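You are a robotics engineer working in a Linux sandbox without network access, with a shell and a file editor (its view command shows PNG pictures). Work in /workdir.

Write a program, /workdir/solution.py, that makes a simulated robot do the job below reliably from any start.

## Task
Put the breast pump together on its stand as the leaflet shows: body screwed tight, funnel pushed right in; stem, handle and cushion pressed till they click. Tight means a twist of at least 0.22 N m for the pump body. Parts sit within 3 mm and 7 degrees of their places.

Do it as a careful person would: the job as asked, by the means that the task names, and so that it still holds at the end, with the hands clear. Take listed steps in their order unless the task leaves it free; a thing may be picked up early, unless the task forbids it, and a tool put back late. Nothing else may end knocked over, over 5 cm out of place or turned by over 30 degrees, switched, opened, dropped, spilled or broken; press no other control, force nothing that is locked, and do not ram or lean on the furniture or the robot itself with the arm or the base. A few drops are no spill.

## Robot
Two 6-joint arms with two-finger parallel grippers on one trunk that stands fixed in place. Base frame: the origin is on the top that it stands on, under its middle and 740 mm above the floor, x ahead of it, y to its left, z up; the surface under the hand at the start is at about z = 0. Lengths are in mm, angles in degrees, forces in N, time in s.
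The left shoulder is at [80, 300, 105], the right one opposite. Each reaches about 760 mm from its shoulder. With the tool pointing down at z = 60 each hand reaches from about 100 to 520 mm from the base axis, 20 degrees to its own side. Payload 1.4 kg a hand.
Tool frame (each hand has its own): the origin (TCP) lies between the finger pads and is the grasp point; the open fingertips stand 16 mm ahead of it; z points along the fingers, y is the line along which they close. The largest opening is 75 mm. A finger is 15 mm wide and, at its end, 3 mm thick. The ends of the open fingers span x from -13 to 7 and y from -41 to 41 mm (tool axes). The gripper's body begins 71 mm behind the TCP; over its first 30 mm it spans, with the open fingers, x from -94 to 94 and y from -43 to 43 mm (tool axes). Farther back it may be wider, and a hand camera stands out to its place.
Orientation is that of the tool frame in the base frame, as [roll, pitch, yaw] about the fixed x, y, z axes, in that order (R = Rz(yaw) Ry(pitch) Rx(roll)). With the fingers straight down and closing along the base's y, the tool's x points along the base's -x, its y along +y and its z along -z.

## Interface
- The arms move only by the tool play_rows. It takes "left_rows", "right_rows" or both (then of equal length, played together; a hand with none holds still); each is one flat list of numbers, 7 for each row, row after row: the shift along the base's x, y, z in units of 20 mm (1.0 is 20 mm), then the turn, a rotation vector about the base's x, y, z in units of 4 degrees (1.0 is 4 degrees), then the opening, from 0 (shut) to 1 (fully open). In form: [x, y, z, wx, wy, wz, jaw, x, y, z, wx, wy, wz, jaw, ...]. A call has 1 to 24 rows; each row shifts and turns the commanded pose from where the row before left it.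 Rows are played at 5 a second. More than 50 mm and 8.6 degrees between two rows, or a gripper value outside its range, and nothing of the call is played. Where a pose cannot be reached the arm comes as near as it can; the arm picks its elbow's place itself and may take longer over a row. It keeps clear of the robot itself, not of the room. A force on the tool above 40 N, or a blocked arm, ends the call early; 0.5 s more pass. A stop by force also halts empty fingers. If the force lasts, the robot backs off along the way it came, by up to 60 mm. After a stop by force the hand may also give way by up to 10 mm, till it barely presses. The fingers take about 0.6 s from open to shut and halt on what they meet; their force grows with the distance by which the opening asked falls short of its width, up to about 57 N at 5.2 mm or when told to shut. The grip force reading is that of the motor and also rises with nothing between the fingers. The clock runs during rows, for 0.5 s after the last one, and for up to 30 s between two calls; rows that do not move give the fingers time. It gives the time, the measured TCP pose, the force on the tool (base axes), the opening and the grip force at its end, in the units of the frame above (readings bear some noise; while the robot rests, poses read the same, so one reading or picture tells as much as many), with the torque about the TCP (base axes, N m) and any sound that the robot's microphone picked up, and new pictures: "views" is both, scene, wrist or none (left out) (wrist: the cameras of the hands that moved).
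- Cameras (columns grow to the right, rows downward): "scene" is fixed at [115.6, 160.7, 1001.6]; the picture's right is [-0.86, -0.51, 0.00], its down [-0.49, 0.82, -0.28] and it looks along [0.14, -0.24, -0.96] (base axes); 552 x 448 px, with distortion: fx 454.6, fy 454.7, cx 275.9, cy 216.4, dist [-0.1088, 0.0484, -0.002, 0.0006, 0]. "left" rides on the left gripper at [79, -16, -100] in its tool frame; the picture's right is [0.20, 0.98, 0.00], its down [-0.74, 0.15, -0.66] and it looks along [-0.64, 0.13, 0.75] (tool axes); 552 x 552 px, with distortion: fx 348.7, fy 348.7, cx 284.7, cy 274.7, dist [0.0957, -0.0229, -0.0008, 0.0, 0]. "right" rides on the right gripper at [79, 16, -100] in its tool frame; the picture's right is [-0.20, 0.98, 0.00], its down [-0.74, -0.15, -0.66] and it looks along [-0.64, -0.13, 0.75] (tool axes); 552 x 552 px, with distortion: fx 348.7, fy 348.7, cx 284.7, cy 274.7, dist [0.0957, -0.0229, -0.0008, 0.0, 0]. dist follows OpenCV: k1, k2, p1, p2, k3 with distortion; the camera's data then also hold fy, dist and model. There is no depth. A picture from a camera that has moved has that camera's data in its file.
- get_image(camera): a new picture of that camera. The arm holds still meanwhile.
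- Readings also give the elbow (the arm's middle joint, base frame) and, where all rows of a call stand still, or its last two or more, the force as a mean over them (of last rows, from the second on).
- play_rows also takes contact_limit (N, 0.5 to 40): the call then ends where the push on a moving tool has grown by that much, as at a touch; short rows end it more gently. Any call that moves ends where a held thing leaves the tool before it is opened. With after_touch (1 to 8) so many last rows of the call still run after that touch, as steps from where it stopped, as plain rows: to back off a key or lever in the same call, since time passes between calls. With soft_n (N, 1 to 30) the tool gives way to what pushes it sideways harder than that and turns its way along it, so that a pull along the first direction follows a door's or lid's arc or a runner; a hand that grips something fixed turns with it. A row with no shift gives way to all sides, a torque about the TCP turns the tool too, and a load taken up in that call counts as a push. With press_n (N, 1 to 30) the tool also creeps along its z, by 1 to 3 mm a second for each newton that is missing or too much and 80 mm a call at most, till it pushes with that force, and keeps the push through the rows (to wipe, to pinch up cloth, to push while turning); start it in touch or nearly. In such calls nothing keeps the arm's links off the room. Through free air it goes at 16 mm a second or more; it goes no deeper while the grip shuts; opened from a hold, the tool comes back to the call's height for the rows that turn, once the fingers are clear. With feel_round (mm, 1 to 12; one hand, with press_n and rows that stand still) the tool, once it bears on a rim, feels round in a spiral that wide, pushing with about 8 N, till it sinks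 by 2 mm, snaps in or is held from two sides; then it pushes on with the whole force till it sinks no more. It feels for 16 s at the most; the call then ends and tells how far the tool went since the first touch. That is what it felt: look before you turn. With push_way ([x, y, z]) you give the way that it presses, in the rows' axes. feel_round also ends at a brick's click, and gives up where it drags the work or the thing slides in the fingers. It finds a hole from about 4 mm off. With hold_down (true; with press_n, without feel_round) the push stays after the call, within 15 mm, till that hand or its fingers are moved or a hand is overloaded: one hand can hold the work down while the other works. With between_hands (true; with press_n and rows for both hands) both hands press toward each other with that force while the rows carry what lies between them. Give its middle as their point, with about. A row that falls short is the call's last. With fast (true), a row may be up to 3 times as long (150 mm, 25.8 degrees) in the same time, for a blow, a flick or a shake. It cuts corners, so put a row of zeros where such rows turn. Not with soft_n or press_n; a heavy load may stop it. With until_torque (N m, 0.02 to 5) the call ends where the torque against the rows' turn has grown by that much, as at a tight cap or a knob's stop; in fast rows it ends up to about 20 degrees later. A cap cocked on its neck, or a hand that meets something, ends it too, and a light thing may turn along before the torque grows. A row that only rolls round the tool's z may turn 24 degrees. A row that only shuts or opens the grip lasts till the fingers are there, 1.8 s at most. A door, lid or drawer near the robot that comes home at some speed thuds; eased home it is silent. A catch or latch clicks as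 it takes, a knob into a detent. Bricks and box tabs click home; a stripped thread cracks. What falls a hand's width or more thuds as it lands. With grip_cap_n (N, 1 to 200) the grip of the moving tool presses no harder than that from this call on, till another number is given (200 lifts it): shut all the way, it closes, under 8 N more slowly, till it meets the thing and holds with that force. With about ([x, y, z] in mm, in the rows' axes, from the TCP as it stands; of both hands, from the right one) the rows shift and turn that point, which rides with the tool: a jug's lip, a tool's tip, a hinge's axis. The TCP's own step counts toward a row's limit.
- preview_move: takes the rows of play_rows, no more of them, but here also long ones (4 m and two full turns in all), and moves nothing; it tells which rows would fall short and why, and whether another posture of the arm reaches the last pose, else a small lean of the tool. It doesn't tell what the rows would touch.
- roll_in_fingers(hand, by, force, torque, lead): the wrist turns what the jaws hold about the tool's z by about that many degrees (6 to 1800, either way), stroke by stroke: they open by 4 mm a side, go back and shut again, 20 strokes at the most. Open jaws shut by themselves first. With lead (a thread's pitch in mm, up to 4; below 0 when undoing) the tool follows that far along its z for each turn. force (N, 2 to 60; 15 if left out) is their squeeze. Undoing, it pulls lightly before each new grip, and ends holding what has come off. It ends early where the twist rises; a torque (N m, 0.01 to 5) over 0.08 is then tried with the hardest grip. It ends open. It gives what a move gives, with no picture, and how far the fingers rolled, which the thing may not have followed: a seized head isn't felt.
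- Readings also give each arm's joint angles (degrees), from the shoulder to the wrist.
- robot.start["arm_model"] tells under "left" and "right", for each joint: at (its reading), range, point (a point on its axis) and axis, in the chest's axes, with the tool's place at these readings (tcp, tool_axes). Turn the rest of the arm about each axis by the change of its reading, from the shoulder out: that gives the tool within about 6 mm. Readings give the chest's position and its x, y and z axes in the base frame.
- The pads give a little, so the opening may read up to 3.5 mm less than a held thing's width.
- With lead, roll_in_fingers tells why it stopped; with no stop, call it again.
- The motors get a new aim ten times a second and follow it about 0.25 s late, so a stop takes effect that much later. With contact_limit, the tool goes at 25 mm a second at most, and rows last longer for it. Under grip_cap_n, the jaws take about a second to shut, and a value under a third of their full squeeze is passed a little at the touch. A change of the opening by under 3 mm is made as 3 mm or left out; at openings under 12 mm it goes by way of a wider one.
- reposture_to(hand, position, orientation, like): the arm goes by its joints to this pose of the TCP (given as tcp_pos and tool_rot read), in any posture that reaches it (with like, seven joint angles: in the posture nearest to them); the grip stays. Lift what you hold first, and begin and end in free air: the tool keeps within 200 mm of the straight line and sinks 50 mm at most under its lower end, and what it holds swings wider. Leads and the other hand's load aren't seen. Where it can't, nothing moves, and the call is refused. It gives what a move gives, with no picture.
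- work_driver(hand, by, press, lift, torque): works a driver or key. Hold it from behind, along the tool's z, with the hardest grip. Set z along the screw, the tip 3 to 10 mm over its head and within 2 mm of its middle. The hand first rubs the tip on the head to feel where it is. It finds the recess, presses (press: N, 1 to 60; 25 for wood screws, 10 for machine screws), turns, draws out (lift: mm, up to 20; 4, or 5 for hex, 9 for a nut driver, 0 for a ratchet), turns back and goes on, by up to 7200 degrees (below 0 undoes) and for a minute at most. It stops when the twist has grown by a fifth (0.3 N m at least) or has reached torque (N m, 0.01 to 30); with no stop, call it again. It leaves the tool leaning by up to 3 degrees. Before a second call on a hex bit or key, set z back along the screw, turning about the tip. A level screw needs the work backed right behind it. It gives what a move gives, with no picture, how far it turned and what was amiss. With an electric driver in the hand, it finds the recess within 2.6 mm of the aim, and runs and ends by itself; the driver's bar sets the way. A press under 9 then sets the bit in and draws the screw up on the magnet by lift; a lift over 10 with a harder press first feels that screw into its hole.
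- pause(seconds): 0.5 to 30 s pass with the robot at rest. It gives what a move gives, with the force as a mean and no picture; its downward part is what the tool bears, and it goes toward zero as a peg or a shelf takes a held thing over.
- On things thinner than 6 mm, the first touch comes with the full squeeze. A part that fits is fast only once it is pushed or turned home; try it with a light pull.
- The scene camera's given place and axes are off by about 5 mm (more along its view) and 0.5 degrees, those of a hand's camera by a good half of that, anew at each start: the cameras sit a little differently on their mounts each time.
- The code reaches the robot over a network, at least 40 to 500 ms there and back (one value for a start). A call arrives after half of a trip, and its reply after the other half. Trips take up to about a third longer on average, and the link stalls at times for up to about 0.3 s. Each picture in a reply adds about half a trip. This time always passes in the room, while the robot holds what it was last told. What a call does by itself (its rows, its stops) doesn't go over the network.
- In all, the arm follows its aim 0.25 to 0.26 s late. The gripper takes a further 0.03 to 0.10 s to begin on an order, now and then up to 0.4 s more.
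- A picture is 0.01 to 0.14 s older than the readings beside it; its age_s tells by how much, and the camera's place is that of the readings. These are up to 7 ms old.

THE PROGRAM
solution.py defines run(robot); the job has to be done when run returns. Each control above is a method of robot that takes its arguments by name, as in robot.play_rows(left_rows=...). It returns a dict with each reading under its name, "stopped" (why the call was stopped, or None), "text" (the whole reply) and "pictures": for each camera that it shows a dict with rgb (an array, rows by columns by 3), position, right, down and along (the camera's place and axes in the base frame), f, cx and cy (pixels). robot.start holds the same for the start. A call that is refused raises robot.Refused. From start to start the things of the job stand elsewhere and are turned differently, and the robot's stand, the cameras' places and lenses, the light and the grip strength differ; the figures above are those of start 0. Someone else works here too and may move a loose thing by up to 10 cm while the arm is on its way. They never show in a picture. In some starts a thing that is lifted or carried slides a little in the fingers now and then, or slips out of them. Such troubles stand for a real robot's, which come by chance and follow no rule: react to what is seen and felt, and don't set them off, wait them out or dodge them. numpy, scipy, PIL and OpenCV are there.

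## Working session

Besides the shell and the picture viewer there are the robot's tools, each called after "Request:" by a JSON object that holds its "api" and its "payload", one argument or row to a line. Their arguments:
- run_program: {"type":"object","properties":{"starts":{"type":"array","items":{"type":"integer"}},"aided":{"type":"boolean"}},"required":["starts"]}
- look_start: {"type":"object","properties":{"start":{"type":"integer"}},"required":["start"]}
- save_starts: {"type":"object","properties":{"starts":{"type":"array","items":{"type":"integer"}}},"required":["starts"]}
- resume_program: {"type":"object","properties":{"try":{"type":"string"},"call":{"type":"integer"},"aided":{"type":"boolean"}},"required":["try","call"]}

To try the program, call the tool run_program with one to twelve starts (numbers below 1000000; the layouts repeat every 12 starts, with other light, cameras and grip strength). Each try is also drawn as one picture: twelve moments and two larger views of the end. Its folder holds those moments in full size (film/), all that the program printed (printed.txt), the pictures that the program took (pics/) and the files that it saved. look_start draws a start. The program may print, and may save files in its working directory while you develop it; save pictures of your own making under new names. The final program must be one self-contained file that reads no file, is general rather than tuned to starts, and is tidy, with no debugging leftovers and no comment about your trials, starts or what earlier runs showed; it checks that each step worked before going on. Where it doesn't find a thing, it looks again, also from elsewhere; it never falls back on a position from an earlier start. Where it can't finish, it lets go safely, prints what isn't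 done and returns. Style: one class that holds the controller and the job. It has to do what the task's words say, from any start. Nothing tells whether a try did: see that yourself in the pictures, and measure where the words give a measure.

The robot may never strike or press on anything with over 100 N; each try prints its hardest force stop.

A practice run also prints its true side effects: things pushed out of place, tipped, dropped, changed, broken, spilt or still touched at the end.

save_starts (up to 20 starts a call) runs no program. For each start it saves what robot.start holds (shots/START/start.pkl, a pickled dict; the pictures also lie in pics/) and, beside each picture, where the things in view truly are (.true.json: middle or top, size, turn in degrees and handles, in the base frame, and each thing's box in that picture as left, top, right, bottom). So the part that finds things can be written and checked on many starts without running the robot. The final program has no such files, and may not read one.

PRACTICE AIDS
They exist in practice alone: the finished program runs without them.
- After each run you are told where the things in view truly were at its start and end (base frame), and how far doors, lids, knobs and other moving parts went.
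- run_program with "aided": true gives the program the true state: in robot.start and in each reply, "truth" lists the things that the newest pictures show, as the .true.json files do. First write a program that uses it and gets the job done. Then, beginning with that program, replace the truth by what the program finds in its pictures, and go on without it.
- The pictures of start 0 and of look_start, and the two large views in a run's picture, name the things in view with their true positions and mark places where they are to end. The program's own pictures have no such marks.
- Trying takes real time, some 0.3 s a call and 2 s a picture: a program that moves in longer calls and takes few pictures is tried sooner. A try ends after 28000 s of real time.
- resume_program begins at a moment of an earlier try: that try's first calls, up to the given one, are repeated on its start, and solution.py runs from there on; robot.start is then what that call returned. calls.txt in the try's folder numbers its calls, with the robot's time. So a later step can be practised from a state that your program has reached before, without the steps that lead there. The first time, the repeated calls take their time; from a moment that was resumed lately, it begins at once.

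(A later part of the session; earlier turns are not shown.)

```bash
cd /workdir && cat src/c_things.py && cat src/f_search.py
```

```text
# ---------------------------------------------------------------- the things of the job

PORT = rise(39.9) @ ry(-54.8)
TRAY_FLOOR = 4.0
THREAD, TWIST, TIGHT = 830, 20, 0.36
SCREW_PUSH, FIRM_PUSH = 10, 26


def cup(outer, inner, height):
    return unseen(lathe([(inner, TRAY_FLOOR), (outer, TRAY_FLOOR), (outer, height), (inner, height)], 30))


def tray(*fixtures):
    rims = [moved(box(depth - 3, depth, width - 12, 0, 11), rz(angle))
            for angle, depth, width in ((0, 100, 110), (90, 110, 100), (180, 100, 110), (270, 110, 100))]
    corners = [unseen(moved(box(-7, 7, 7, 0, 11), shift((x, y, 0)))) for x in (-92, 92) for y in (-102, 102)]
    return union(unseen(box(-97, 97, 107, 0, TRAY_FLOOR)), *rims, *corners,
                 *[moved(shape, shift((x, y, 0))) for x, y, shape in fixtures])


def above(shape, height):
    """The shape without its edges up to this height, which its shadow blurs."""
    return with_edges(shape, np.maximum(shape.a[:, 2], shape.b[:, 2]) > height)


SHAPES = {
    'stand': above(lathe([(0, 0), (46, 0), (46, 2.5), (44.5, 6.2), (31.6, 11.1), (29.2, 24), (26.4, 24), (26.4, 4.2),
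                          (0, 4.2)]), 1),
    'bottle': lathe([(0, 0), (21.5, 0), (25, 2.9), (25, 69.6), (23, 81), (15.9, 81.4), (15.9, 96), (13.4, 96),
                     (13.4, 80), (0, 80)]),
    'valve': union(lathe([(0, 15), (9.2, 15), (12.9, 17.6), (12.9, 24.1), (16.5, 24.1), (16.5, 26.1), (8.1, 26.1),
                          (8.1, 35.8), (6.9, 37), (3.9, 37), (3.9, 26.1), (0, 26.1)]),
                   unseen(lathe([(0, 0), (4.5, 0), (8.9, 15), (0, 15)]))),
    'body': union(lathe([(0, 16), (17.2, 16), (17.2, 0), (21.6, 0), (21.6, 13.4), (13.5, 28.6), (13.5, 63.9),
                         (24.8, 76.1), (24.8, 86.1), (21.6, 86.1), (21.6, 93), (20.6, 94), (17.2, 94), (17.2, 76.5),
                         (0, 76.5)]),
                  moved(lathe([(0, 8.5), (14.7, 8.5), (14.7, 53.2), (11.8, 53.2), (11.8, 24), (0, 24)]), PORT),
                  box(20, 29.5, 5.5, 72.6, 85)),
    'diaphragm': lathe([(0, 0), (13.5, 0), (16.9, 4), (16.9, 16.5), (20.5, 16.5), (20.5, 18.5), (6.4, 18.5),
                        (6.4, 28.8), (5.3, 30), (0, 30)]),
    'stem': lathe([(0, 12), (6.7, 12), (6.7, 0), (9.5, 0), (9.5, 15.5), (4, 18.5), (4, 27.6), (6.1, 28.8), (6.1, 31.8),
                   (5.2, 33), (0, 33)]),
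    'handle': union(lathe([(21.8, 0), (24.5, 0), (24.5, 10.7), (22.3, 16.6), (19.5, 19.8), (12.4, 21.8), (9.9, 21.8),
                           (9.9, 19), (21.8, 9)]),
                    bar((22.5, 12.6), (43.6, 5.4), 6.3, 9.4), bar((41.7, 8), (57.7, -20.3), 5.7, 9.4),
                    bar((57.7, -20.3), (65.1, -80.8), 5.7, 9.4)),
    'funnel': lathe([(8.2, 0), (10.7, 0), (10.7, 25.5), (13.2, 25.5), (13.2, 47.6), (29.8, 67.1), (29.8, 70),
                     (26.8, 70), (10.6, 47.5), (10.6, 27.4), (8.2, 27.4)]),
    'cushion': lathe([(8, 0), (10, 0), (27.5, 21.1), (29.5, 21.1), (29.5, 27.4), (29.2, 29), (24.5, 29), (8, 3)]),
    'grey tray': tray((2, -51, cup(16, 12, 31)), (-34, 45, cup(7.2, 0, 18))),
    'blue tray': tray((-52, 5, cup(14.3, 11.5, 18.5)), (-2, 68, cup(7.7, 0, 106)), (50, -8, cup(7.2, 0, 16))),
    'leaflet': moved(union(prism([(-95, 1), (-92, 0), (60, 260), (57, 261)], 210),
                           unseen(prism([(-90, 0), (96, 0), (60, 255)], 200))), rz(90)),
}
SKINS = {name: skin(shape) for name, shape in SHAPES.items()}
BULKS = {**SKINS, 'handle': SKINS['handle'][SKINS['handle'][:, 0] < 25]}


def attitude(name, turned=EYE, yaws=(0,), tilt=1.0):
    """A way in which a thing may rest on the table, with the yaws that look different and how sure its pose is."""
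    pose = rise(max(0, -apply(turned, SHAPES[name].a)[:, 2].min())) @ turned
    return Record(pose=pose, yaws=np.array(yaws), odds=1 if turned is EYE else 0.92,
                  spread=(tilt, tilt, 10, 15, 15, 1 + tilt / 4))


ROUND = range(0, 360, 20)
LOPSIDED = ('body', 'handle')
UPRIGHT = {name: attitude(name, yaws=ROUND if name in LOPSIDED else (0,)) for name in SHAPES}
UPRIGHT['leaflet'] = attitude('leaflet', yaws=range(-110, -69, 5))
# The tilts, and for lopsided parts the spins, at which a part comes to rest when it has fallen.
RESTS = {'bottle': [(90, 0)], 'valve': [(30, 0), (62, 0), (132, 0)], 'body': [(88, 103), (88, -103), (84, 0), (180, 0)],
         'diaphragm': [(74, 0), (143, 0)], 'stem': [(90, 0)], 'funnel': [(74, 0), (180, 0)],
         'handle': [(43, 180), (92, 74), (92, -74), (119, 0), (157, 0)], 'cushion': [(20, 0), (47, 0), (180, 0)]}
FALLEN = {name: [attitude(name, ry(tilt) @ rz(spin), ROUND if np.ptp(SKINS[name]) > 60 else range(0, 360, 30), 10)
                 for tilt, spin in rests] for name, rests in RESTS.items()}
TRAYS = {'grey tray': {'bottle': (60, 55, 4), 'body': (-34, 45, 4)},
         'blue tray': {'funnel': (-52, 5, 4), 'handle': (-2.5, 68, 86), 'cushion': (50, -8, 4), 'stem': (5, -72, 4)}}
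UPRIGHT.update({name: attitude(name, yaws=range(0, 90, 5)) for name in TRAYS})
ON_TRAY = scatter((0.5, 0.5, 4, 2, 2, 0.7))
TABLE = np.stack(np.meshgrid(np.arange(40, 600, 8), np.arange(-620, 640, 8), 0.0), -1).reshape(-1, 3)
FAR_SIDE = np.stack(np.meshgrid(np.arange(440, 720, 20), np.arange(-360, 420, 20), 0.0), -1).reshape(-1, 3)
LOOKOUTS = np.array([(x, y, 0.0) for x in (280, 130, 420) for y in (300, -280, 20, 520, -500)])
LEAST_MERIT = {'grey tray': 0.28, 'blue tray': 0.28, 'leaflet': 0.7}
TABLE_TINT = np.array([-0.05, -0.07], np.float32)
TINTS = {'stand': (0.15, 0.31), 'handle': (0.15, 0.31), 'valve': (0.09, -0.56), 'diaphragm': (-0.22, 0),
         'cushion': (0.28, 0.04), 'blue tray': (-0.15, 0.12)}


def part(on, seat, depth, lift, bands, squeeze=200, floppy=False, keyed=False, snaps=False, push=0, short=0, proud=0):
    return Record(**locals())


# For each part, in the leaflet's order: what it goes on, its pose there, how deep it goes in, how far it is lifted at
# first, and the round bands it may be held by (radius, lowest height for the fingers, place on the pads, best lean of
# the tool, room beside the open fingers). A soft part bears only so much squeeze. A part is first set down short of
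# its place, and then may need a push; a threaded one stands proud till it is turned.
PARTS = {
    'bottle': part('stand', rise(5), 19, 40, [(25, 45, 3, 30, 13)], squeeze=15),
    'valve': part('bottle', rise(71.9), 24, 20, [(8.1, 29, 10, 7, 5.5)], squeeze=10),
    'body': part('bottle', rise(84), 13, 35, [(24.8, 72, 7, 35, 13)], short=6, proud=6),
    'diaphragm': part('body', rise(77.8), 16.5, 20, [(6.4, 20, 10, 25, 13)], squeeze=10),
    'stem': part('diaphragm', rise(18), 12, 25, [(9.5, 3, 9, 25, 13)], snaps=True, push=34, short=1.5),
    'handle': part('body', rise(86.1), 12, 25, [(24.5, 1, 9, 25, 13)], keyed=True, snaps=True, push=34, short=1.5),
    'funnel': part('body', PORT @ rise(27.8), 26, 20, [(29.8, 60, 8, 0, 13)], push=26, short=18),
    'cushion': part('funnel', rise(49.5), 13, 20, [(29.5, 19.5, 10, 0, 13)], squeeze=9, floppy=True, snaps=True,
                    short=6),
}
SPINS = np.arange(0, 360, 10)
FORCES = (4, 4, 4, 8, 12, 16, 19, 22, 24, 26, 28, 30, 32, 34)


def grips_of(name, bands, leans=range(-42, 85, 7), pinch=False):
    """Tool poses in a part's frame, a row for each band and lean and a column for each spin, with their costs.

    A grip comes down along the part's axis; a pinch comes along the fingers and has the band's height in its middle.
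    """
    rows, sink = [], PARTS[name].proud / 3
    for radius, lowest, pad, best, play in bands:
        middle = (np.interp(pad, FINGER[:, 0], FINGER[:, 1]) + np.interp(pad, FINGER[:, 0], FINGER[:, 2])) / 2
        opening = min(FULL_GAP, 2 * (radius + play))
        for lean in leans:
            T = aimed(0, lean) @ shift((-middle, 0, -pad))
            tip = 0 if pinch else apply(T, [(6.4, 0, 15.5), (-4.1, 0, 15.5), (-14.5, 0, 6.5)])[:, 2].min()
            T = rz(SPINS) @ rise(lowest - tip) @ T
            room = np.full(len(SPINS), np.inf)
            for gap, back in [(2 * radius + 2, 0), (2 * radius + 2, -sink)] + [(opening, h) for h in (0, 8, 16)]:
                balls = np.r_[hand_balls('left', gap), CAMERA_BALLS]
                centres = apply(T @ rise(-back) if pinch else rise(back) @ T, balls[:, :3])
                away = distance(SHAPES[name].solids, centres.reshape(-1, 3))
                room = np.minimum(room, (away.reshape(len(SPINS), -1) - balls[:, 3]).min(1))
            if room.max() > 0:
                cost = 0 if best is None else ((lean - best) / 25) ** 2
                rows.append((T, np.where(room > 0, cost, np.inf), [2 * radius], [opening]))
    poses, costs, widths, openings = (np.array(column) for column in zip(*rows))
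    return Record(pose=poses, cost=costs, width=widths, opening=openings)


GRIPS = {name: grips_of(name, part.bands) for name, part in PARTS.items()}
SKIRT_GRIPS = grips_of('body', [(21.6, 2, 9, 70, 9)])
SIDE_HOLD = grips_of('bottle', [(25, 62, 12, None, 13)], (-74, -70, -65, -60, 65, 70, 74))

# The radius, height and place on the pads at which a fallen part can be pinched from any side.
WAISTS = {'bottle': (25, 45, 3), 'valve': (16.5, 25, 10), 'body': (21.6, 8, 9), 'diaphragm': (20.5, 17.5, 10),
          'stem': (9.5, 9, 9), 'handle': (24.5, 6, 9), 'funnel': (13.2, 38, 9), 'cushion': (29.5, 22.5, 13)}

# Half-open fingertips inside the cushion's cone, which centres them.
POKE_LEANS = np.arange(0, 43, 7)[:, None]
POKE = Record(pose=rz(SPINS) @ shift((-3.9, 0, 16)) @ aimed(0, POKE_LEANS) @ shift((-4.9, 0, -14.2)),
              cost=((POKE_LEANS - 14) / 25) ** 2, width=33.0 + 0 * POKE_LEANS, opening=33.0 + 0 * POKE_LEANS)
CUSHION_RIM = 28
NUDGES = shift([(0, 0, 0), (0, 0, 0), (1.2, 0, 0), (-1.2, 0, 0), (0, 1.2, 0), (0, -1.2, 0)])
TRIES = 6
ROCKERS = ('bottle', 'funnel')  # these sit loosely in their places
ROCKING = (8, 0, 3)  # how far across, along and in tilt the bottle's top may be from where it was last seen


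def brace(way):
    """The force on the cap that balances a newton pushed into the port this way."""
    return way * (-0.68, -0.68, 0.6)

    # ------------------------------------------------------------ finding things

    def bare(self, view, sought):
        """Which pixels show neither an arm nor another known thing that stands up from the table."""
        W, mask = inv(self.where(view.camera)), np.ones(view.image.shape[:2], np.uint8)
        balls = self.cover(view, None).balls
        for (x, y), ball in zip(project(view, balls[:, :3]), balls):
            if norm(ball[:2]) < 1.3 * ball[2]:
                cv2.circle(mask, (int(x), int(y)), int(view.focal[0] * ball[3] / ball[2]), 0, -1)
        for name in self.things():
            points = apply(W @ self.where(name), SKINS[name])
            if name not in (sought, *TRAYS) and points[:, 2].max() > 20:
                cv2.fillConvexPoly(mask, cv2.convexHull(project(view, points[points[:, 2] > 20]).astype(np.int32)), 0)
        return mask.astype(np.float32)

    def merit(self, view, name, fit):
        """How well a fit explains the picture, by its edges and by the colour inside them."""
        if fit.shown < 0.35:
            return 0.0
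        pixels, covered = silhouette(view, SHAPES[name], fit.pose, SKINS[name])
        load = self.solids([thing for thing in self.riding_on(name) if thing != name], fit.pose @ inv(self.where(name)))
        free = sample(view.bare, pixels) * ~hidden(load, np.zeros(3), 3000 * rays(view, pixels))
        match = sample(likeness(view, name), pixels)
        inside, outside = (match[k] @ free[k] / max(free[k].sum(), 1) for k in (covered, ~covered))
        return fit.quality * np.minimum(1, (inside / 0.6, 1.2 - outside * (name in TINTS), 0.6 + fit.shown / 2)).prod()

    def try_pose(self, view, name, parent, local, spread):
        """Fits a thing that is supposed to be at this pose."""
        plan = self.imagined()
        plan.put(name, parent, local, spread)
        C, J = plan.relative(name, view.camera)
        reaches = (8, *REACHES) if np.ptp(SKINS[name]) > 200 else REACHES
        freedom = 4 * J @ plan.cov @ J.T + scatter((1,) * 6)
        fit = refine(view, SHAPES[name], C, C, freedom, plan.cover(view, name), reaches)
        fit.merit, fit.guess = plan.merit(view, name, fit), (parent, local, spread)
        return fit

    def floor(self, point):
        """The tray under a point, if there is one, and the height of what a thing would rest on there."""
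        for name in TRAYS:
            if name in self.things() and (np.abs(apply(inv(self.where(name)), point)[:2]) < (97, 107)).all():
                return name, TRAY_FLOOR
        return None, 0.0

    def guesses(self, view, name, attitude):
        """Poses at which a thing in this attitude may stand, by its colour and then by its outline."""
        camera, middle, found = self.where(view.camera), apply(attitude.pose, BULKS[name].mean(0)), []
        W, cover, radius = inv(camera), self.cover(view, name), 0.3 * np.sort(np.ptp(BULKS[name], axis=0))[1]
        places = (FAR_SIDE if name == 'leaflet' else TABLE) + UP * middle[2]
        for place in coloured_spots(view, name, W, places, radius):
            span = (radius + 10) * view.focal[0] / apply(W, place)[2]
            for T in shift(place) @ rz(attitude.yaws) @ shift(-middle) @ attitude.pose:
                for score, C in slide(view, SHAPES[name], W @ T, span, cover, depths=(1.0,), keep=1):
                    ray = apply(camera @ C, BULKS[name].mean(0)) - camera[:3, 3]
                    spot = camera[:3, 3] + ray * (middle[2] - camera[2, 3]) / ray[2]
                    found.append((score, shift(spot - place + UP * (name in PARTS) * self.floor(spot)[1]) @ T))
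        poses = []
        for _, T in sorted(found, key=lambda guess: -guess[0]):
            if len(poses) < 12 and sum(norm((T - other)[:3, 3]) < radius for other in poses) < 4:
                poses.append(T)
        return poses

    def turned_by_load(self, view, name, fit):
        """The fit of a tray, turned so that what belongs on it shows in its place; None if that isn't plain."""
        load, options = [part for part in PARTS if self.nodes[part].parent == name and self.nodes[part].known], []
        parent, local, spread = fit.guess
        for angle in range(0, 360, 90):
            turned = self.try_pose(view, name, parent, local @ rz(angle), spread)
            if turned.merit > 0.7 * fit.merit:
                plan = self.imagined()
                plan.accept(view, name, turned)
                merits = [plan.try_pose(view, part, name, self.nodes[part].local, ON_TRAY).merit for part in load]
                change = angle_between((local @ rz(angle))[:3, 0], self.nodes[name].local[:3, 0])
                as_before = name in self.met and change < 45 and turned.merit > 0.4
                options.append((sum(max(merit - 0.3, 0) for merit in merits) + 0.5 * as_before, turned))
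        options.sort(key=lambda option: -option[0])
        return options[0][1] if options and options[0][0] > 0.2 + sum(option[0] for option in options[1:2]) else None

    def accept(self, view, name, fit):
        self.put(name, *fit.guess)
        self.take_in(view, name, fit)
        tray = self.floor(self.where(name)[:3, 3])[0]
        if name in PARTS and tray:
            self.attach(name, tray)

    def candidates(self, view, name):
        """Lists of fits for a thing, the likelier ones first."""
        node = self.nodes[name]
        fits = [self.try_pose(view, name, node.parent, node.local, ON_TRAY)] if name in self.met else []
        yield [fit for fit in fits if fit.merit > 0.62]
        others = self.solids([thing for thing in self.things() if thing not in (name, *TRAYS)]) + FIXED.solids
        for attitude in [UPRIGHT[name], *(FALLEN[name] if name in self.toppled else ())]:
            for T in self.guesses(view, name, attitude):
                T = T @ rz(heading(node.local[:3, 0]) * (name == 'stand'))
                if name not in self.toppled or np.mean(distance(others, apply(T, SKINS[name])) < -1) < 0.15:
                    fits.append(self.try_pose(view, name, None, T, scatter(attitude.spread, inv(T) @ shift(T[:3, 3]))))
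                    fits[-1].merit *= attitude.odds
        yield fits

    def find(self, view, name, least_merit):
        """The fit of a thing anywhere in a picture but where a closer look has ruled it out, or None."""
        white_balance(view, np.median(self.table_colours[view.camera], 0))
        view.bare = self.bare(view, name)
        barred = [point for thing, point in self.ruled_out if thing == name and view.camera == 'scene camera']
        for fits in self.candidates(view, name):
            for fit in sorted(fits, key=lambda f: -f.merit):
                point = apply(self.where(view.camera) @ fit.pose, SKINS[name].mean(0))
                if fit.merit > least_merit and all(norm(point - other) > 25 for other in barred):
                    barred.append(point)
                    fit = self.turned_by_load(view, name, fit) if name in TRAYS else fit
                    if fit:
                        return fit
        return None

    def examine(self, hand, name):
        """Takes a close look at a loose part; one that was found from afar may turn out to rest in another attitude."""
        if self.go_to_see(hand, self.middle(name), 200):
            view = self.picture(hand)
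            fit = self.find(view, name, 0.42) if name in self.met else None
            if fit and norm(apply(self.where(view.camera) @ fit.pose, SKINS[name].mean(0)) - self.middle(name)) < 30:
                self.accept(view, name, fit)
            elif self.measure(view, name) is False:
                self.miss(name)

    def missing(self):
        return [name for name in ('leaflet', 'blue tray', 'grey tray', 'stand', *PARTS) if not self.nodes[name].known]

    def search(self, view, least_merit=0.48):
        for name in ('stand', *TRAYS):
            if name in self.things():
                self.measure(view, name)
        for name in self.missing():
            placed = all(self.nodes[thing].known for thing in self.lineage(name)[1:])
            fit = self.find(view, name, LEAST_MERIT.get(name, least_merit)) if placed else None
            if fit:
                self.accept(view, name, fit)
                self.met.add(name)

    def survey(self):
        """Searches for what is missing from one place after another, and takes a poorer fit as it goes on."""
        last_seen = [self.middle(name) * (1, 1, 0) for name in self.missing() if name in self.met]
        for k, point in enumerate([*last_seen[:2], *LOOKOUTS]):
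            if not self.missing():
                break
            if k > 3:
                self.toppled.update(set(self.missing()) & set(PARTS))
            for hand in sorted(SIDE, key=lambda h: norm(SHOULDER[h] - point) + 200 * bool(self.arms[h].held)):
                self.rest(OTHER[hand], point)
                if self.go_to_see(hand, point, 340):
                    for camera in (hand, 'scene'):
                        if self.missing():
                            self.search(self.picture(camera), max(0.48 - 0.01 * k, 0.4))
                    break
        lacking = [name for name in self.missing() if name != 'leaflet']
        if lacking:
            raise Trouble(f'the {lacking[0]} is nowhere to be seen')

    def miss(self, name):
        """Gives up the place of a thing that does not show there, and of what it stands on."""
        things = [thing for thing in self.lineage(name) if thing in SHAPES]
        self.ruled_out += [(name, self.middle(name))] * (name not in self.seated)
        self.met.update(things)
        for thing in things:
            self.nodes[thing].known = thing in self.seated
        raise Trouble(f'the {name} is not where it was')

    def glance(self):
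        """Checks with the fixed camera that nothing big has been moved, and searches for whatever is missing."""
        view = self.picture('scene')
        for name in ('stand', *TRAYS):
            fit = self.fit(view, name) if name in self.things() else None
            if fit and fit.shown > 0.5 and fit.quality < 0.33:
                self.nodes[name].known = False
        if set(self.missing()) - {'leaflet'}:
            self.search(view)
            self.survey()
```

```bash
cd /workdir && cat src/e_core.py
```

```text
# ---------------------------------------------------------------- the job

FIXED = union(lathe([(0, 0), (48, 0), (48, 80), (28, 110), (28, 700), (0, 700)], 8),
              *[moved(shape, shift(place * (1, 1, 0))) for place in SHOULDER.values()
                for shape in (box(-38, 38, 102, 0, 22), lathe([(0, 0), (45, 0), (45, 105), (0, 105)], 8))])
DRIFT = scatter((0.2, 0.2, 0.2, 0.5, 0.5, 0.5))
ROOM, BERTH = 12.0, 10.0
PAD_GIVE = 0.8
UNSEEN_HEIGHT = 115.0
BLOCKING_FORCE = 15.0


def least_costly(options):
    return min(options, key=lambda option: option.cost)


class Trouble(Exception):
    """A step did not go as planned."""


class PumpJob:
    """Keeps the estimate of the scene, moves the arms and works through the leaflet's steps."""

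    def __init__(self, robot):
        self.robot = robot
        self.random = np.random.default_rng(0)
        self.nodes, self.arms, self.heard = {}, {}, ''
        self.seated, self.clicked, self.screwed, self.holder = [], False, 0.0, None
        self.met, self.toppled, self.ruled_out, self.shunned = set(), {'valve'}, [], []
        self.table_colours = defaultdict(list)
        self.cov = np.diag(np.tile([0.6, 0.6, 0.6, 3, 3, 3, 15, 15, 15], 2) ** 2)
        for k, hand in enumerate(SIDE):
            arm = self.arms[hand] = Record(at=slice(9 * k, 9 * k + 9), error=np.zeros(9), trim=np.zeros(6),
                                           opening=FULL_GAP, held=None)
            self.read_arm(hand, robot.start)
            arm.aim = arm.q
            self.put(hand, None, EYE, DRIFT)
            self.put(hand + ' camera', hand, camera_mount(hand), scatter((0.25, 0.25, 0.25, 3, 3, 3)))
        scene = robot.start['pictures']['scene']
        turned = Rotation.from_matrix(np.c_[scene['right'], scene['down'], scene['along']]).as_rotvec(degrees=True)
        self.put('scene camera', None, to_pose(np.r_[turned, scene['position']]), scatter((0.5, 0.5, 0.5, 5, 5, 10)))
        for name in SHAPES:
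            self.put(name, None, EYE, ON_TRAY)
            self.nodes[name].known = False
        for tray, load in TRAYS.items():
            for name, spot in load.items():
                self.put(name, tray, shift(spot), ON_TRAY)
        for hand, arm in self.arms.items():
            self.observe(hand, None, chain(hand, arm.q)[-1], np.diag([0, 0, 0, 1, 1, 1]) / 4.0 ** 2)

    # ------------------------------------------------------------ the estimate
    # Each hand, camera and thing is a node with a pose in its parent's frame. The filter's state holds
    # the errors of these poses and, for each arm, the errors of its joint readings and of its base.

    def put(self, name, parent, local, spread):
        """Starts a node anew, with nothing known of it but this pose and covariance."""
        if name not in self.nodes:
            self.nodes[name] = Record(at=slice(len(self.cov), len(self.cov) + 6))
            self.cov = np.pad(self.cov, (0, 6))
        node = self.nodes[name]
        node.parent, node.local, node.known = parent, local, True
        self.cov[node.at] = self.cov[:, node.at] = 0
        self.cov[node.at, node.at] = spread

    def loosen(self, name, spread):
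        at = self.nodes[name].at
        self.cov[at, at] += spread

    def things(self):
        return [name for name in SHAPES if all(self.nodes[n].known for n in self.lineage(name))]

    def frames(self, hand, q):
        error = self.arms[hand].error
        return shift(error[6:]) @ chain(hand, q + error[:6])

    def solve(self, hand, T):
        """The joint readings at which the tool truly has these poses."""
        error = self.arms[hand].error
        return joint_angles(hand, shift(-error[6:]) @ T @ inv(self.nodes[hand].local)) - error[:6]

    def locate(self, name):
        """A node's pose in the base frame, and how that turns and shifts with the filter's state."""
        if name is None:
            return EYE, np.zeros((6, len(self.cov)))
        node = self.nodes[name]
        T, J = self.locate(node.parent)
        if name in SIDE:
            arm = self.arms[name]
            links = self.frames(name, arm.q)
            T, J[:, arm.at] = links[-1], np.c_[joint_axes(name, links), np.eye(6)[:, 3:]]
        T = T @ node.local
        J[:, node.at] = adjoint(T)
        return T, J

    def where(self, name):
        return self.locate(name)[0]

    def relative(self, name, reference):
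        (T, J), (base, J_base) = self.locate(name), self.locate(reference)
        return inv(base) @ T, adjoint(inv(T)) @ (J - J_base)

    def observe(self, name, reference, seen, information):
        """Takes in that a node was seen at this pose in the frame of another."""
        T, J = self.relative(name, reference)
        gain = self.cov @ J.T @ np.linalg.solve(np.eye(6) + information @ J @ self.cov @ J.T, information)
        change = gain @ to_vector(inv(T) @ seen)
        self.cov -= gain @ (J @ self.cov)
        self.cov = (self.cov + self.cov.T) / 2
        for arm in self.arms.values():
            arm.error = arm.error + change[arm.at]
        for node in self.nodes.values():
            node.local = node.local @ to_pose(change[node.at])

    def attach(self, name, parent):
        """From now on the node moves with this parent."""
        node, A = self.nodes[name], np.eye(len(self.cov))
        node.local, A[node.at] = self.relative(name, parent)
        node.parent, self.cov = parent, A @ self.cov @ A.T

    def lineage(self, name):
        return [] if name is None else [name] + self.lineage(self.nodes[name].parent)

    def riding_on(self, name):
        return [thing for thing in self.things() if name in self.lineage(thing)]

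    # ------------------------------------------------------------ the arms

    def read_arm(self, hand, reply):
        arm = self.arms[hand]
        turned = Rotation.from_euler('xyz', reply[hand + '_tool_rot'], degrees=True).as_rotvec(degrees=True)
        arm.q = joint_angles(hand, to_pose(np.r_[turned, reply[hand + '_tcp_pos']]))
        arm.gap, arm.force = reply[hand + '_finger_gap'], np.array(reply[hand + '_ft_force'])
        arm.torque = np.array(reply[hand + '_wrist_torque'])

    def call(self, control, **arguments):
        reply = getattr(self.robot, control)(**arguments)
        self.heard += str(reply.get('heard', ''))
        self.clicked |= 'snap' in str(reply.get('heard', ''))
        for hand, arm in self.arms.items() if control != 'get_image' else ():
            before = arm.q
            self.read_arm(hand, reply)
            node, kept = self.nodes[hand], np.exp(-np.abs(arm.q - before).max() / 50)
            node.local = to_pose(kept * to_vector(node.local))
            self.cov[node.at] *= kept
            self.cov[:, node.at] *= kept
            self.loosen(hand, (1 - kept ** 2) * DRIFT)
        return reply

    def play(self, paths, **options):
        """Plays a list of joint angles for each given hand, then a row at rest; tells whether they ran through."""
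        ways, rows = {}, {}
        for hand, path in paths.items():
            if leeway(np.array(path)).min() < -25:
                raise Trouble(f'the {hand} arm cannot reach that far')
            q = [self.arms[hand].aim, *np.clip(path, JOINT_LOW, JOINT_HIGH)]
            ways[hand] = np.concatenate([q[:1]] + [self.joint_steps(hand, a, b, 40, 7.5) for a, b in zip(q, q[1:])])
        count = max(len(q) for q in ways.values())
        for hand, q in ways.items():
            arm, T = self.arms[hand], chain(hand, q[np.minimum(np.arange(count + 1), len(q) - 1)])[:, -1]
            rows[hand] = np.c_[np.diff(T[:, :3, 3], axis=0) / 20, to_vector(T[1:] @ inv(T[:-1]))[:, :3] / 4,
                               np.full(count, arm.opening / FULL_GAP)]
            arm.aim = q[-1]
        for k in range(0, count, 24):
            batch = {hand + '_rows': r[k:k + 24].ravel().tolist() for hand, r in rows.items()}
            reply = self.call('play_rows', **batch, **options)
            if reply['stopped'] or any('out of reach' in key for key in reply):
                for hand in paths:
                    self.arms[hand].aim = self.arms[hand].q
                slip = re.search(r'row (\d+).*held thing left', str(reply['stopped']))
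                if slip:
                    # A soft part that gives in the grip is reported in the same way as one that is lost.
                    for hand in paths:
                        self.check_held(hand)
                    rest = {hand: q[min(k + int(slip[1]), len(q) - 1):] for hand, q in ways.items()}
                    return self.play(rest, **options)
                for hand in paths:
                    self.arms[hand].trim = np.zeros(6)
                return False
        return True

    def check_held(self, hand):
        arm = self.arms[hand]
        if arm.held and arm.gap < 0.35 * arm.width:
            self.lose(arm.held)

    def lose(self, name):
        """Gives up the place of a part that has got away."""
        for arm in self.arms.values():
            arm.held = None if arm.held == name else arm.held
        self.attach(name, None)
        self.nodes[name].known = False
        self.met.add(name)
        self.toppled.add(name)
        self.clicked = False
        raise Trouble(f'the {name} has got away')

    def joint_steps(self, hand, a, b, step, angle):
        """Joint angles from a, which is left out, to b, so close that the tool moves by no more than step and angle."""
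        T = chain(hand, np.linspace(a, b, 9))[:, -1]
        x = to_vector(inv(T[:-1]) @ T[1:])
        n = int(np.ceil(8 * max(norm(x[:, 3:], axis=1).max() / step, norm(x[:, :3], axis=1).max() / angle, 0.1)))
        return np.linspace(a, b, n + 1)[1:]

    def follow(self, hand, poses, **options):
        """Takes the tool through these true poses."""
        arm, q = self.arms[hand], self.solve(hand, np.array(poses))
        if leeway(q).min() < -8:
            raise Trouble(f'the {hand} arm cannot reach that far')
        return self.play({hand: q + arm.trim}, **options)

    def move(self, hand, T, step=12.0, **options):
        return self.follow(hand, between(self.where(hand), T, step, step / 2.5), **options)

    def retreat(self, hand, way):
        """Draws an empty hand away, more along its fingers where the arm does not reach that far."""
        T = self.where(hand)
        poses = shift(np.linspace(way, -norm(way) * T[:3, 2], 4)) @ T
        self.move(hand, poses[leeway(self.solve(hand, poses)).clip(max=3).argmax()], 8)

    def settle(self, hand, T, tolerance=0.5):
        """Makes up for the joints' give and friction until the tool is at T."""
        arm = self.arms[hand]
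        for allowed in np.linspace(tolerance, tolerance + 0.8, 7):
            miss = to_vector(inv(self.where(hand)) @ T)
            if norm(miss[3:]) < allowed and norm(miss[:3]) < 1.5 * allowed:
                return
            if norm(miss[3:]) > 2.5 and norm(arm.force) > BLOCKING_FORCE:
                self.shunned.append(T)
                raise Trouble(f'the {hand} hand has met something')
            arm.trim = np.clip(0.4 * arm.trim + 0.6 * (arm.aim - arm.q), -2, 2)
            self.follow(hand, [T])

    def set_opening(self, hand, opening, **options):
        self.arms[hand].opening = opening
        self.play({hand: [self.arms[hand].aim] * 3}, **options)

    # ------------------------------------------------------------ keeping clear

    def balls(self, hand, q, gap):
        """Centres, for each set of joint angles, and radii of the balls that fill an arm."""
        links = self.frames(hand, q)
        groups = [(links[..., k, :, :], np.array(balls, float)) for k, balls in LINK_BALLS.items()]
        groups.append((links[..., 6, :, :] @ self.nodes[hand].local, hand_balls(hand, gap)))
        centres = np.concatenate([apply(T, balls[:, :3]) for T, balls in groups], -2)
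        return centres, np.concatenate([balls[:, 3] for _, balls in groups])

    def solids(self, names, view_from=EYE):
        poses = {name: view_from @ self.where(name) for name in names}
        return [(poses[name] @ frame, solid) for name in names for frame, solid in SHAPES[name].solids]

    def clearance(self, hand, q, gap=None, ignore=(), laden=False, berth=BERTH):
        """The least room round an arm at each set of joint angles.

        Laden counts what it holds. The other arm is given this berth, or is left out with None.
        """
        arm, other = self.arms[hand], self.arms[OTHER[hand]]
        centres, radii = self.balls(hand, q, arm.gap if gap is None else gap)
        own = norm(centres[:, :6] - centres[:, -4, None], axis=2).min(1) - radii[0] - radii[-4]
        carried = self.riding_on(hand)
        if laden and carried:
            load = np.concatenate([apply(self.relative(name, hand)[0], SKINS[name]) for name in carried])
            centres = np.concatenate([centres, apply(self.frames(hand, q)[:, -1] @ self.nodes[hand].local, load)], 1)
            radii = np.r_[radii, np.ones(len(load))]
        centres, radii = centres[:, 2:], radii[2:]
        points = centres.reshape(-1, 3)
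        standing = {*self.things(), *(name for name in SHAPES if 'stand' in self.lineage(name))}
        obstacles = self.solids(standing - {*carried, *ignore})
        unmapped = UNSEEN_HEIGHT * any(not self.nodes[tray].known for tray in TRAYS)
        room = np.minimum(distance(obstacles + FIXED.solids, points), points[:, 2] - unmapped)
        if berth is not None:
            theirs, sizes = self.balls(OTHER[hand], other.q, other.gap)
            coarse = (sizes > 10) | (np.arange(len(sizes)) % 5 == 0)
            middle = theirs.mean(0)
            near = np.flatnonzero((np.abs(points - middle) < np.abs(theirs - middle).max(0) + 110).all(1))
            room[near] = np.minimum(room[near], (cdist(points[near], theirs[coarse]) - sizes[coarse] - berth).min(1))
        return np.minimum(own, (room.reshape(len(q), -1) - radii).min(1))

    def route(self, hand, goal):
        """Joint angles to pass through on a free way to the goal."""
        start = self.arms[hand].q
        ends = np.array([start, goal])
        tight, tips = self.clearance(hand, ends, laden=True) - 1, chain(hand, ends)[:, -1, :3, 3]
        least_leeway = min(leeway(ends).min(), 2)

        def free(*corners):
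            for a, b in zip(corners, corners[1:]):
                q = self.joint_steps(hand, a, b, 10, 4)
                wanted = (tight + 0.1 * cdist(chain(hand, q)[:, -1, :3, 3], tips)).min(1).clip(max=ROOM)
                if leeway(q).min() < least_leeway or (self.clearance(hand, q, laden=True) < wanted).any():
                    return False
            return True

        def shortened(way):
            for k in range(len(way) - 2, 0, -1):
                if free(way[k - 1], way[k + 1]):
                    del way[k]
            return way[1:]

        if free(start, goal):
            return [goal]
        trees = [[start]], [[goal]]
        for attempt in range(400):
            ours, theirs = trees[attempt % 2], trees[1 - attempt % 2]
            way = ours[0 if attempt < 8 else self.random.integers(len(ours))]
            if attempt < 8:
                q = way[-1] + np.array([0, -1, 0, 0.3, 0, 0]) * 7 * (1 + attempt // 2)
            else:
                q = way[-1] + self.random.normal(size=(6, 6)) * self.random.uniform(4, 30)
                q = np.clip(q, JOINT_LOW + 4, JOINT_HIGH - 4)
                q = q[self.clearance(hand, q, laden=True).argmax()]
            q = np.clip(q, JOINT_LOW + 4, JOINT_HIGH - 4)
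            if free(way[-1], q):
                ours.append(way + [q])
                for rest in sorted(theirs, key=lambda w: norm(w[-1] - q))[:2]:
                    if free(q, rest[-1]):
                        return shortened((ours[-1] + rest[::-1])[::1 - attempt % 2 * 2])
        raise Trouble(f'no free way for the {hand} arm')

    def travel(self, hand, T):
        """Takes the tool to T on a way that keeps clear of everything known."""
        arm, goal = self.arms[hand], self.solve(hand, T)
        if leeway(goal) < -1:
            raise Trouble(f'the {hand} arm cannot reach that far')
        corners, path = [arm.aim] + self.route(hand, goal), []
        for a, b in zip(corners, corners[1:]):
            path += [*self.joint_steps(hand, a, b, 30, 7), b]
        arm.trim = np.zeros(6)
        if not self.play({hand: path}):
            raise Trouble(f'the {hand} arm was stopped on its way')
        self.renew_aim(hand)

    def renew_aim(self, hand):
        """Takes up the measured pose where a free arm is far from its aim, as the robot may cut a move short."""
        arm = self.arms[hand]
        if norm((chain(hand, arm.aim) - chain(hand, arm.q))[-1, :3, 3]) > 6:
            arm.aim, arm.trim = arm.q, np.zeros(6)

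    def rest(self, hand, clear_of=None):
        """Folds an arm up, turned aside where the other hand has to work near it."""
        poses = shift(SHOULDER[hand]) @ rz(SIDE[hand] * np.array([15, 50, 85])) @ shift((177, 0, 125)) @ aimed(0, 25)
        T = poses[0 if clear_of is None else norm((poses[:, :3, 3] - clear_of)[:, :2], axis=1).clip(max=230).argmax()]
        if np.abs(self.arms[hand].q - self.solve(hand, T)).max() > 5:
            self.travel(hand, T)

    # ------------------------------------------------------------ measuring

    def picture(self, camera):
        view = make_view(self.call('get_image', camera=camera)['pictures'][camera])
        view.camera = camera + ' camera'
        table = apply(inv(self.where(view.camera)), TABLE[np.abs(TABLE[:, 1]) < 450])
        if in_picture(view, table).any():
            self.table_colours[view.camera].append(table_colour(view, table[in_picture(view, table)]))
        return view

    def cover(self, view, name):
        """What may hide a thing, in the camera's frame."""
        W = inv(self.where(view.camera))
        balls = [self.balls(hand, arm.q, arm.gap) for hand, arm in self.arms.items()]
        balls = np.concatenate([np.c_[apply(W, centres), radii + 0.8] for centres, radii in balls])
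        return Record(balls=balls[(balls[:, 2] > 0) & (norm(balls[:, :3], axis=1) > balls[:, 3] + 15)],
                      solids=self.solids([thing for thing in self.things() if thing != name], W))

    def calibrate_mount(self, hand, picture):
        """Finds how a hand's camera sits from where the fingers show in its picture."""
        view, shape, bare = make_view(picture), jaws(self.arms[hand].gap), Record(balls=np.zeros((0, 4)), solids=[])
        C, J = self.relative(hand, hand + ' camera')
        fits = [refine(view, shape, C @ shift(offset), C, J @ self.cov @ J.T, bare, (14, 10, 8, 6, 4, 3, 2, 1.5))
                for offset in np.r_[np.zeros((1, 3)), 4 * np.eye(3), -4 * np.eye(3)]]
        fit = max(fits, key=lambda f: f.quality)
        if fit.quality > 0.4:
            noise = scatter((0.1, 0.1, 0.1, 0.3, 0.3, 0.3))
            self.observe(hand, hand + ' camera', fit.pose, softened(fit.information, noise))

    def shape(self, name):
        """A thing's shape as it is now: a soft part is squashed between the fingers."""
        for hand, arm in self.arms.items():
            if arm.held == name and PARTS[name].squeeze < 200:
                across, S = self.relative(hand, name)[0][:3, 1], EYE.copy()
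                S[:3, :3] -= np.outer(across, across) * np.clip(1 - (arm.gap + PAD_GIVE) / arm.width, 0, 0.5)
                return moved(SHAPES[name], S)
        return SHAPES[name]

    def fit(self, view, name):
        """The best fit of a thing near where it is expected, or None where too little of it would show."""
        shape, cover = self.shape(name), self.cover(view, name)
        C, J = self.relative(name, view.camera)
        spread = J @ self.cov @ J.T
        line = outline(view, shape, C, cover, step=4)
        if line.shown < 0.3 or line.weight.sum() < 8:
            return None
        motion = edge_motion(view, line, C)
        blur = np.sqrt(np.percentile((motion @ spread * motion).sum(1), 90))
        poses = [C] + [T for _, T in (slide(view, shape, C, 3 * blur + 3, cover) if blur > 1.5 else ())]
        for variance, axis in zip(*map(np.transpose, np.linalg.eigh(spread[:2, :2]))):
            if variance > 7 ** 2:
                poses += [C @ to_pose(k * spread[:, :2] @ axis / np.sqrt(variance)) for k in (-2.6, -1.3, 1.3, 2.6)]
        firmness = np.linalg.inv(spread + scatter((0.5,) * 6))
        fits = [refine(view, shape, T, C, 4 * spread + scatter((1.5, 1.5, 1.5, 1, 1, 1)), cover) for T in poses]
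        for fit in fits:
            miss = to_vector(inv(C) @ fit.pose)
            fit.surprise = miss @ firmness @ miss
        return max(fits, key=lambda f: f.quality * min(1, f.shown / line.shown + 0.2) - 0.002 * min(f.surprise, 50))

    def take_in(self, view, name, fit):
        sight = inv(fit.pose)[:3, 3] - SKINS[name].mean(0)
        noise = scatter((0.4, 0.4, 0.4, 0.25, 0.25, 0.25), shift(SKINS[name].mean(0)))
        noise[3:, 3:] += np.outer(sight, sight) * (0.2 / np.ptp(SKINS[name], axis=0).mean() + 0.008) ** 2
        if name == 'bottle':
            # From the side, the clear plastic hardly shows how it leans toward the camera.
            tipping = np.cross(UP, unit(sight))
            noise[:3, :3] += np.outer(tipping, tipping) * (7 * norm(tipping) ** 4) ** 2
        self.observe(name, view.camera, fit.pose, softened(fit.information, noise / fit.shown))

    def unsettle(self, name):
        """Allows for a thing having been moved, having settled or having slid in the fingers."""
        parent = self.nodes[name].parent
        if parent in SIDE:
            self.loosen(name, scatter((2, 10, 2, 4, 1, 4), self.relative(parent, name)[0]))
        elif name in self.seated:
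            self.loosen(name, scatter((3, 3, 0, 0.5, 0.5, 0.5) if name in ROCKERS else (1, 1, 4, 0.5, 0.5, 1)))
        elif name in PARTS and parent == PARTS[name].on:
            self.loosen(name, scatter((6, 6, 4, 3, 3, 3)))
        elif name in SHAPES:
            T = self.where(name)
            roll = 1 if angle_between(T[:3, 2], UP) < 20 else 8
            self.loosen(name, scatter((roll, roll, 8, 12, 12, roll / 2), inv(T) @ shift(self.middle(name))))

    def measure(self, view, name):
        """Updates a thing from a picture; gives True if it was seen, False if it is missing, None if it is hidden."""
        fit, before = self.fit(view, name), self.cov.copy()
        if fit is None:
            return None
        if fit.quality < (GOOD_FIT if name == 'bottle' else SURE_FIT) or fit.surprise > 25:
            lineage = [thing for thing in self.lineage(name) if thing in SHAPES]
            to_beat = max(SURE_FIT, fit.quality + (0.1 if fit.surprise < 25 else -0.03))
            for things in filter(None, (lineage[:1], lineage[1:])):
                for thing in things:
                    self.unsettle(thing)
                wider = self.fit(view, name)
                if wider and wider.surprise < 25 and wider.quality > to_beat:
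                    fit = wider
                    break
            else:
                self.cov = before
        if fit.quality < GOOD_FIT:
            return False
        self.take_in(view, name, fit)
        return True

    def look(self, camera, *names):
        view = self.picture(camera)
        return [self.measure(view, name) for name in names]
```

```bash
cd /workdir && cat dev/x_rel.py && cat dev/res.sh && cat dev/rel3.py && sed -n 1,200p dev/full.py | head -120
```

```text
from job import *
name='cushion'
def st(s,hand=None,pic=False):
    if pic: s.call('get_image',camera='scene')
    c,f=truth_of(s.last,'cushion'),truth_of(s.last,'funnel')
    if not(c and f): return '?'
    R=s.seat('cushion')[:3,:3]; ax=R[:,2]; dn=-unit(UP-ax*ax[2]); M=np.array([ax,dn,np.cross(ax,dn)])
    if s.f0 is None: s.f0=np.array(f['centre'],float)
    r=M@(np.array(c['centre'],float)-f['centre']); m=M@(f['centre']-s.f0); z=lambda v:','.join(f'{x:.0f}' for x in v)
    return f"c{z(r)} t{c['tilt']}/{f['tilt']} p{z(m)}"+(f" F{s.arms[hand].force[2]:.0f} g{s.arms[hand].gap:.0f}" if hand else '')
def tips(s,hand): return apply(inv(s.where(name))@s.where(hand),(1,0,15.5))[2]
def opening(s,hand,gaps):
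    arm=s.arms[hand]; rows=np.zeros((len(gaps),7)); rows[:,6]=np.array(gaps)/75; arm.opening=gaps[-1]
    s.call('play_rows',**{hand+'_rows':rows.ravel().tolist()})
def v0(s,hand,aim,o):
    s.move(hand,s.tool_for(hand,name,aim,0),2); s.settle(hand,s.tool_for(hand,name,aim,-2.5)); o.append(st(s,hand))
def variant(gap,heights,slow=True):
    def v(s,hand,aim,o):
        s.set_opening(hand,gap); o.append(st(s,hand))
        for h in heights: s.move(hand,s.tool_for(hand,name,aim,h),2); o.append(st(s,hand))
        if slow: opening(s,hand,[gap+3.1,gap+6.2,gap+9.3]); o.append(st(s,hand))
    return v
def regrasp(s,hand,rng):
    arm=s.arms[hand]; s.nodes[name].local=PARTS[name].seat@rise(1.7); s.loosen(name,scatter((3,3,1,2,2,2))); s.jostle(2)
    s.look(hand,'body','funnel',name); s.look(OTHER[hand],'body','funnel',name)
    T0=s.where(name); G=s.G; k=(T0@rz(np.arange(0,360,2))@G)[:,:3,1]@s.y0; G=rz(2*k.argmax())@G
    T=T0@rise(rng.uniform(1,2))@G; ax=T0[:3,2]
    s.set_opening(hand,75); s.move(hand,shift(8*ax)@T,6); s.settle(hand,shift(8*ax)@T); s.move(hand,T,2)
    s.set_opening(hand,0,grip_cap_n=9); s.set_opening(hand,0)
    arm.held=name; s.attach(name,hand); s.loosen(name,scatter((2,3,2,.7,1.5,.7),G)); s.centre_in_fingers(hand,name)
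    s.move(hand,shift(26*ax+UP)@s.where(hand),3); s.unsettle(name); s.jostle(2); s.loosen('bottle',scatter((0,0,3,0,0,0))); s.look(hand,name)
def loop(s,plan,seed=0,noise=1.0):
    rng=np.random.default_rng(seed); s.glance(); hand=s.pick(name); s.G=GRIPS[name].pose[np.argmin(GRIPS[name].cost.min(1)),0]
    for i,(tag,v) in enumerate(plan):
        s.heard=''; aim=s.insert(hand,name); s.y0=s.where(hand)[:3,1]; s.f0=None; d=rng.normal(size=3)*noise*(i>0)
        if i==0: s.G=inv(s.relative(name,hand)[0]); s.G=rise(19.5-tips(s,hand))@s.G
        o=[f'{tag} n{s.n} tips {tips(s,hand):.1f} d{d}',st(s,hand,True)]
        v(s,hand,aim@shift(d),o)
        try: s.let_go(hand,'funnel',s.seat(name)[:3,2]*30)
        finally: o.append('=> '+st(s)); print(' | '.join(o))
        if i<len(plan)-1:
            c,f=truth_of(s.last,'cushion'),truth_of(s.last,'funnel')
            if abs(c['tilt']-f['tilt'])>3:
                g=s.choose_poke(); s.nodes[name].local=PARTS[name].seat; s.travel(hand,s.seat(name)@rise(25)@g.pose); s.pat(name,g); print('   pat',st(s))
            regrasp(s,hand,rng)
    s.poke(name,False); print('poked',st(s),s.heard); s.draw_back(s.holder,30*UP); s.holder=None
# res.sh RUN CK step...   writes a stub that goes on from a checkpoint
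R=$1; K=$2; shift; shift
cat > /workdir/solution.py <<X
import sys; sys.path.insert(0,'/workdir/dev')
from job import *
def f(s):
    for n in '$*'.split():
        s.attempt(s.mount,n) if n in PARTS else s.attempt(getattr(s,n))
    s.withdraw()
def run(robot): go(robot, ck='/workdir/runs/$R/ck$K.pkl', f=f)
X
# rel3.py: load on the hand before the cushion's release
import pickle,numpy as np,sys,glob,re
sys.path.insert(0,'/workdir/dev')
from harness import *
for run in sorted(sum([glob.glob(f'/workdir/runs/{r}*') for r in sys.argv[1:]],[])):
  try:
    C=pickle.load(open(run+'/calls.pkl','rb')); log=open(run+'/log.txt').read()
    n0=int(re.search(r'\[(\d+)\] in cushion',log)[1]); h=re.findall(r'GRASP cushion (\w+) cost \S+ lean (\d+)',log)[0]; lean=h[1]; h=h[0]
    off=int(re.search(r'\[(\d+)\]',log)[1]); off=int(open(run+'/calls.txt').read().split('\n')[-2].split()[0])-len(C)+1
  except Exception as e: continue
  k=next((n for n in range(n0-off,len(C)) if C[n][0]=='play_rows' and h+'_rows' in C[n][1] and C[n][1][h+'_rows'][-1]>0.5),None)
  if k is None or C[k-1][0]!='play_rows': continue
  L,M=C[k-1][2],C[k][2]; F=np.mean([C[j][2][h+'_ft_force'] for j in (k-1,k-2) if C[j][0]=='play_rows'],0); f0,f1,f2=[truth_of(x,'funnel') for x in (C[n0-off][2],L,M)]; c2=truth_of(M,'cushion')
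  t=(f"pump moved {norm(np.subtract(f1['centre'],f0['centre'])):.0f} tilt {f0['tilt']}>{f1['tilt']}>{f2['tilt']} c{c2['tilt']}" if f0 and f1 and f2 and c2 else '')
  print(run[-12:],h[0],'n',k-n0+off,'Fz %.1f'%F[2],'drop %.1f'%(L[h+'_tcp_pos'][2]-M[h+'_tcp_pos'][2]),'dt %.1f'%(M['time']-L['time']),t)
import sys; sys.path.insert(0,'/workdir/dev')
from job import *
def run(robot): go(robot)
```

```bash
cd /workdir && ls -d runs/* 2>/dev/null | tail -30; ls; python3 dev/rel3.py $(ls -d */077_* 2>/dev/null | xargs -n1 basename) 2>&1 | cut -c1-220 | head -60
```

```text
runs/065_start117
runs/066_start12
runs/066_start13
runs/066_start14
runs/066_start16
runs/066_start17
runs/066_start22
runs/067_start22
runs/068_start22
runs/069_start22
runs/070_start13
runs/071_start13
runs/072_start13
runs/073_start13
runs/074_start13
runs/075_start14
runs/076_start12
runs/077_start204
runs/077_start205
runs/077_start206
runs/077_start207
runs/077_start208
runs/077_start209
runs/077_start210
runs/077_start211
runs/077_start212
runs/077_start213
runs/077_start214
runs/077_start215
runs/078_start213
dev
pics
runs
shots
solution.py
src
start0
077_start204 r n 9 Fz 5.8 drop -0.3 dt 2.0 pump moved 2 tilt 58>57>58 c58
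077_start205 r n 8 Fz 3.5 drop 5.2 dt 1.6 pump moved 4 tilt 57>57>58 c58
077_start206 r n 9 Fz 6.7 drop 6.9 dt 1.6 pump moved 4 tilt 57>56>58 c58
077_start207 r n 3 Fz 1.1 drop 0.1 dt 1.9 pump moved 2 tilt 57>57>58 c58
077_start208 r n 9 Fz 4.0 drop -1.3 dt 2.1 pump moved 6 tilt 57>57>58 c50
077_start209 r n 7 Fz 6.4 drop 5.8 dt 1.8 pump moved 2 tilt 57>57>57 c57
077_start210 l n 8 Fz 6.6 drop 7.3 dt 1.6 pump moved 3 tilt 57>57>58 c58
077_start211 r n 9 Fz 3.0 drop 6.6 dt 1.6 pump moved 5 tilt 56>56>58 c58
077_start212 r n 8 Fz 3.4 drop 4.5 dt 1.7 pump moved 4 tilt 57>57>58 c58
077_start213 r n 4 Fz 0.2 drop 0.9 dt 1.6 pump moved 5 tilt 57>57>58 c166
077_start214 r n 9 Fz 3.7 drop 4.2 dt 1.7 pump moved 4 tilt 56>56>57 c57
077_start215 r n 9 Fz 2.7 drop 6.2 dt 1.8 pump moved 5 tilt 58>56>57 c57
```

```bash
cd /workdir && ls runs | sed 's/_start.*//' | uniq -c | awk '{printf "%s:%s ",$2,$1}'; echo; grep -rhn "'cushion': part" --include=*.py . | sed 's/^[0-9]*://' | sort | uniq -c | cut -c1-200; grep -rl -i "wall" dev/*.py | head; ls runs/078_start213; cat runs/078_start213/printed.txt | cut -c1-260 | tail -12
```

```text
002:1 003:1 004:1 005:1 006:3 007:1 008:1 009:1 010:1 011:1 012:1 013:1 014:1 015:1 016:1 017:1 018:1 019:1 020:1 021:1 022:1 023:1 024:1 025:1 026:1 027:3 028:1 029:1 030:1 031:11 032:1 033:1 034:1 035:1 036:1 038:5 039:12 040:1 041:1 042:1 043:1 044:1 045:12 046:1 047:1 048:1 049:1 050:1 051:1 052:12 053:1 054:1 055:1 056:1 057:1 058:12 059:2 060:1 061:12 062:1 063:1 064:1 065:12 066:6 067:1 068:1 069:1 070:1 071:1 072:1 073:1 074:1 075:1 076:1 077:12 078:1 
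      1     'cushion': part('funnel', rise(49), 12, 20, [(29.5, 22, 12, 0)], 10, soft=True),
     22     'cushion': part('funnel', rise(49.5), 13, 20, [(29.5, 19.5, 10, 0, 13)], squeeze=9, floppy=True, snaps=True,
dev/pump.py
dev/pump_061.py
dev/pump_077.py
calls.pkl
calls.txt
film
film.png
fits
log.txt
pics
printed.txt
solution.py
55:0 n476 tips 22.4 d[ 0. -0.  0.] | c37,2,1 t55/57 p0,0,0 F1 g42 | c34,6,1 t51/58 p0,0,0 F-0 g55 | c33,4,1 t48/57 p-1,-2,-0 F4 g55 | c33,5,-1 t51/58 p0,0,-1 F0 g64 | => c33,5,-1 t51/58 p0,0,-1
   pat c48,40,-18 t57/57 p-0,-0,-3
trouble: the cushion cannot be brought to its place in this grip
EXC Trouble('the cushion cannot be brought to its place in this grip')
```

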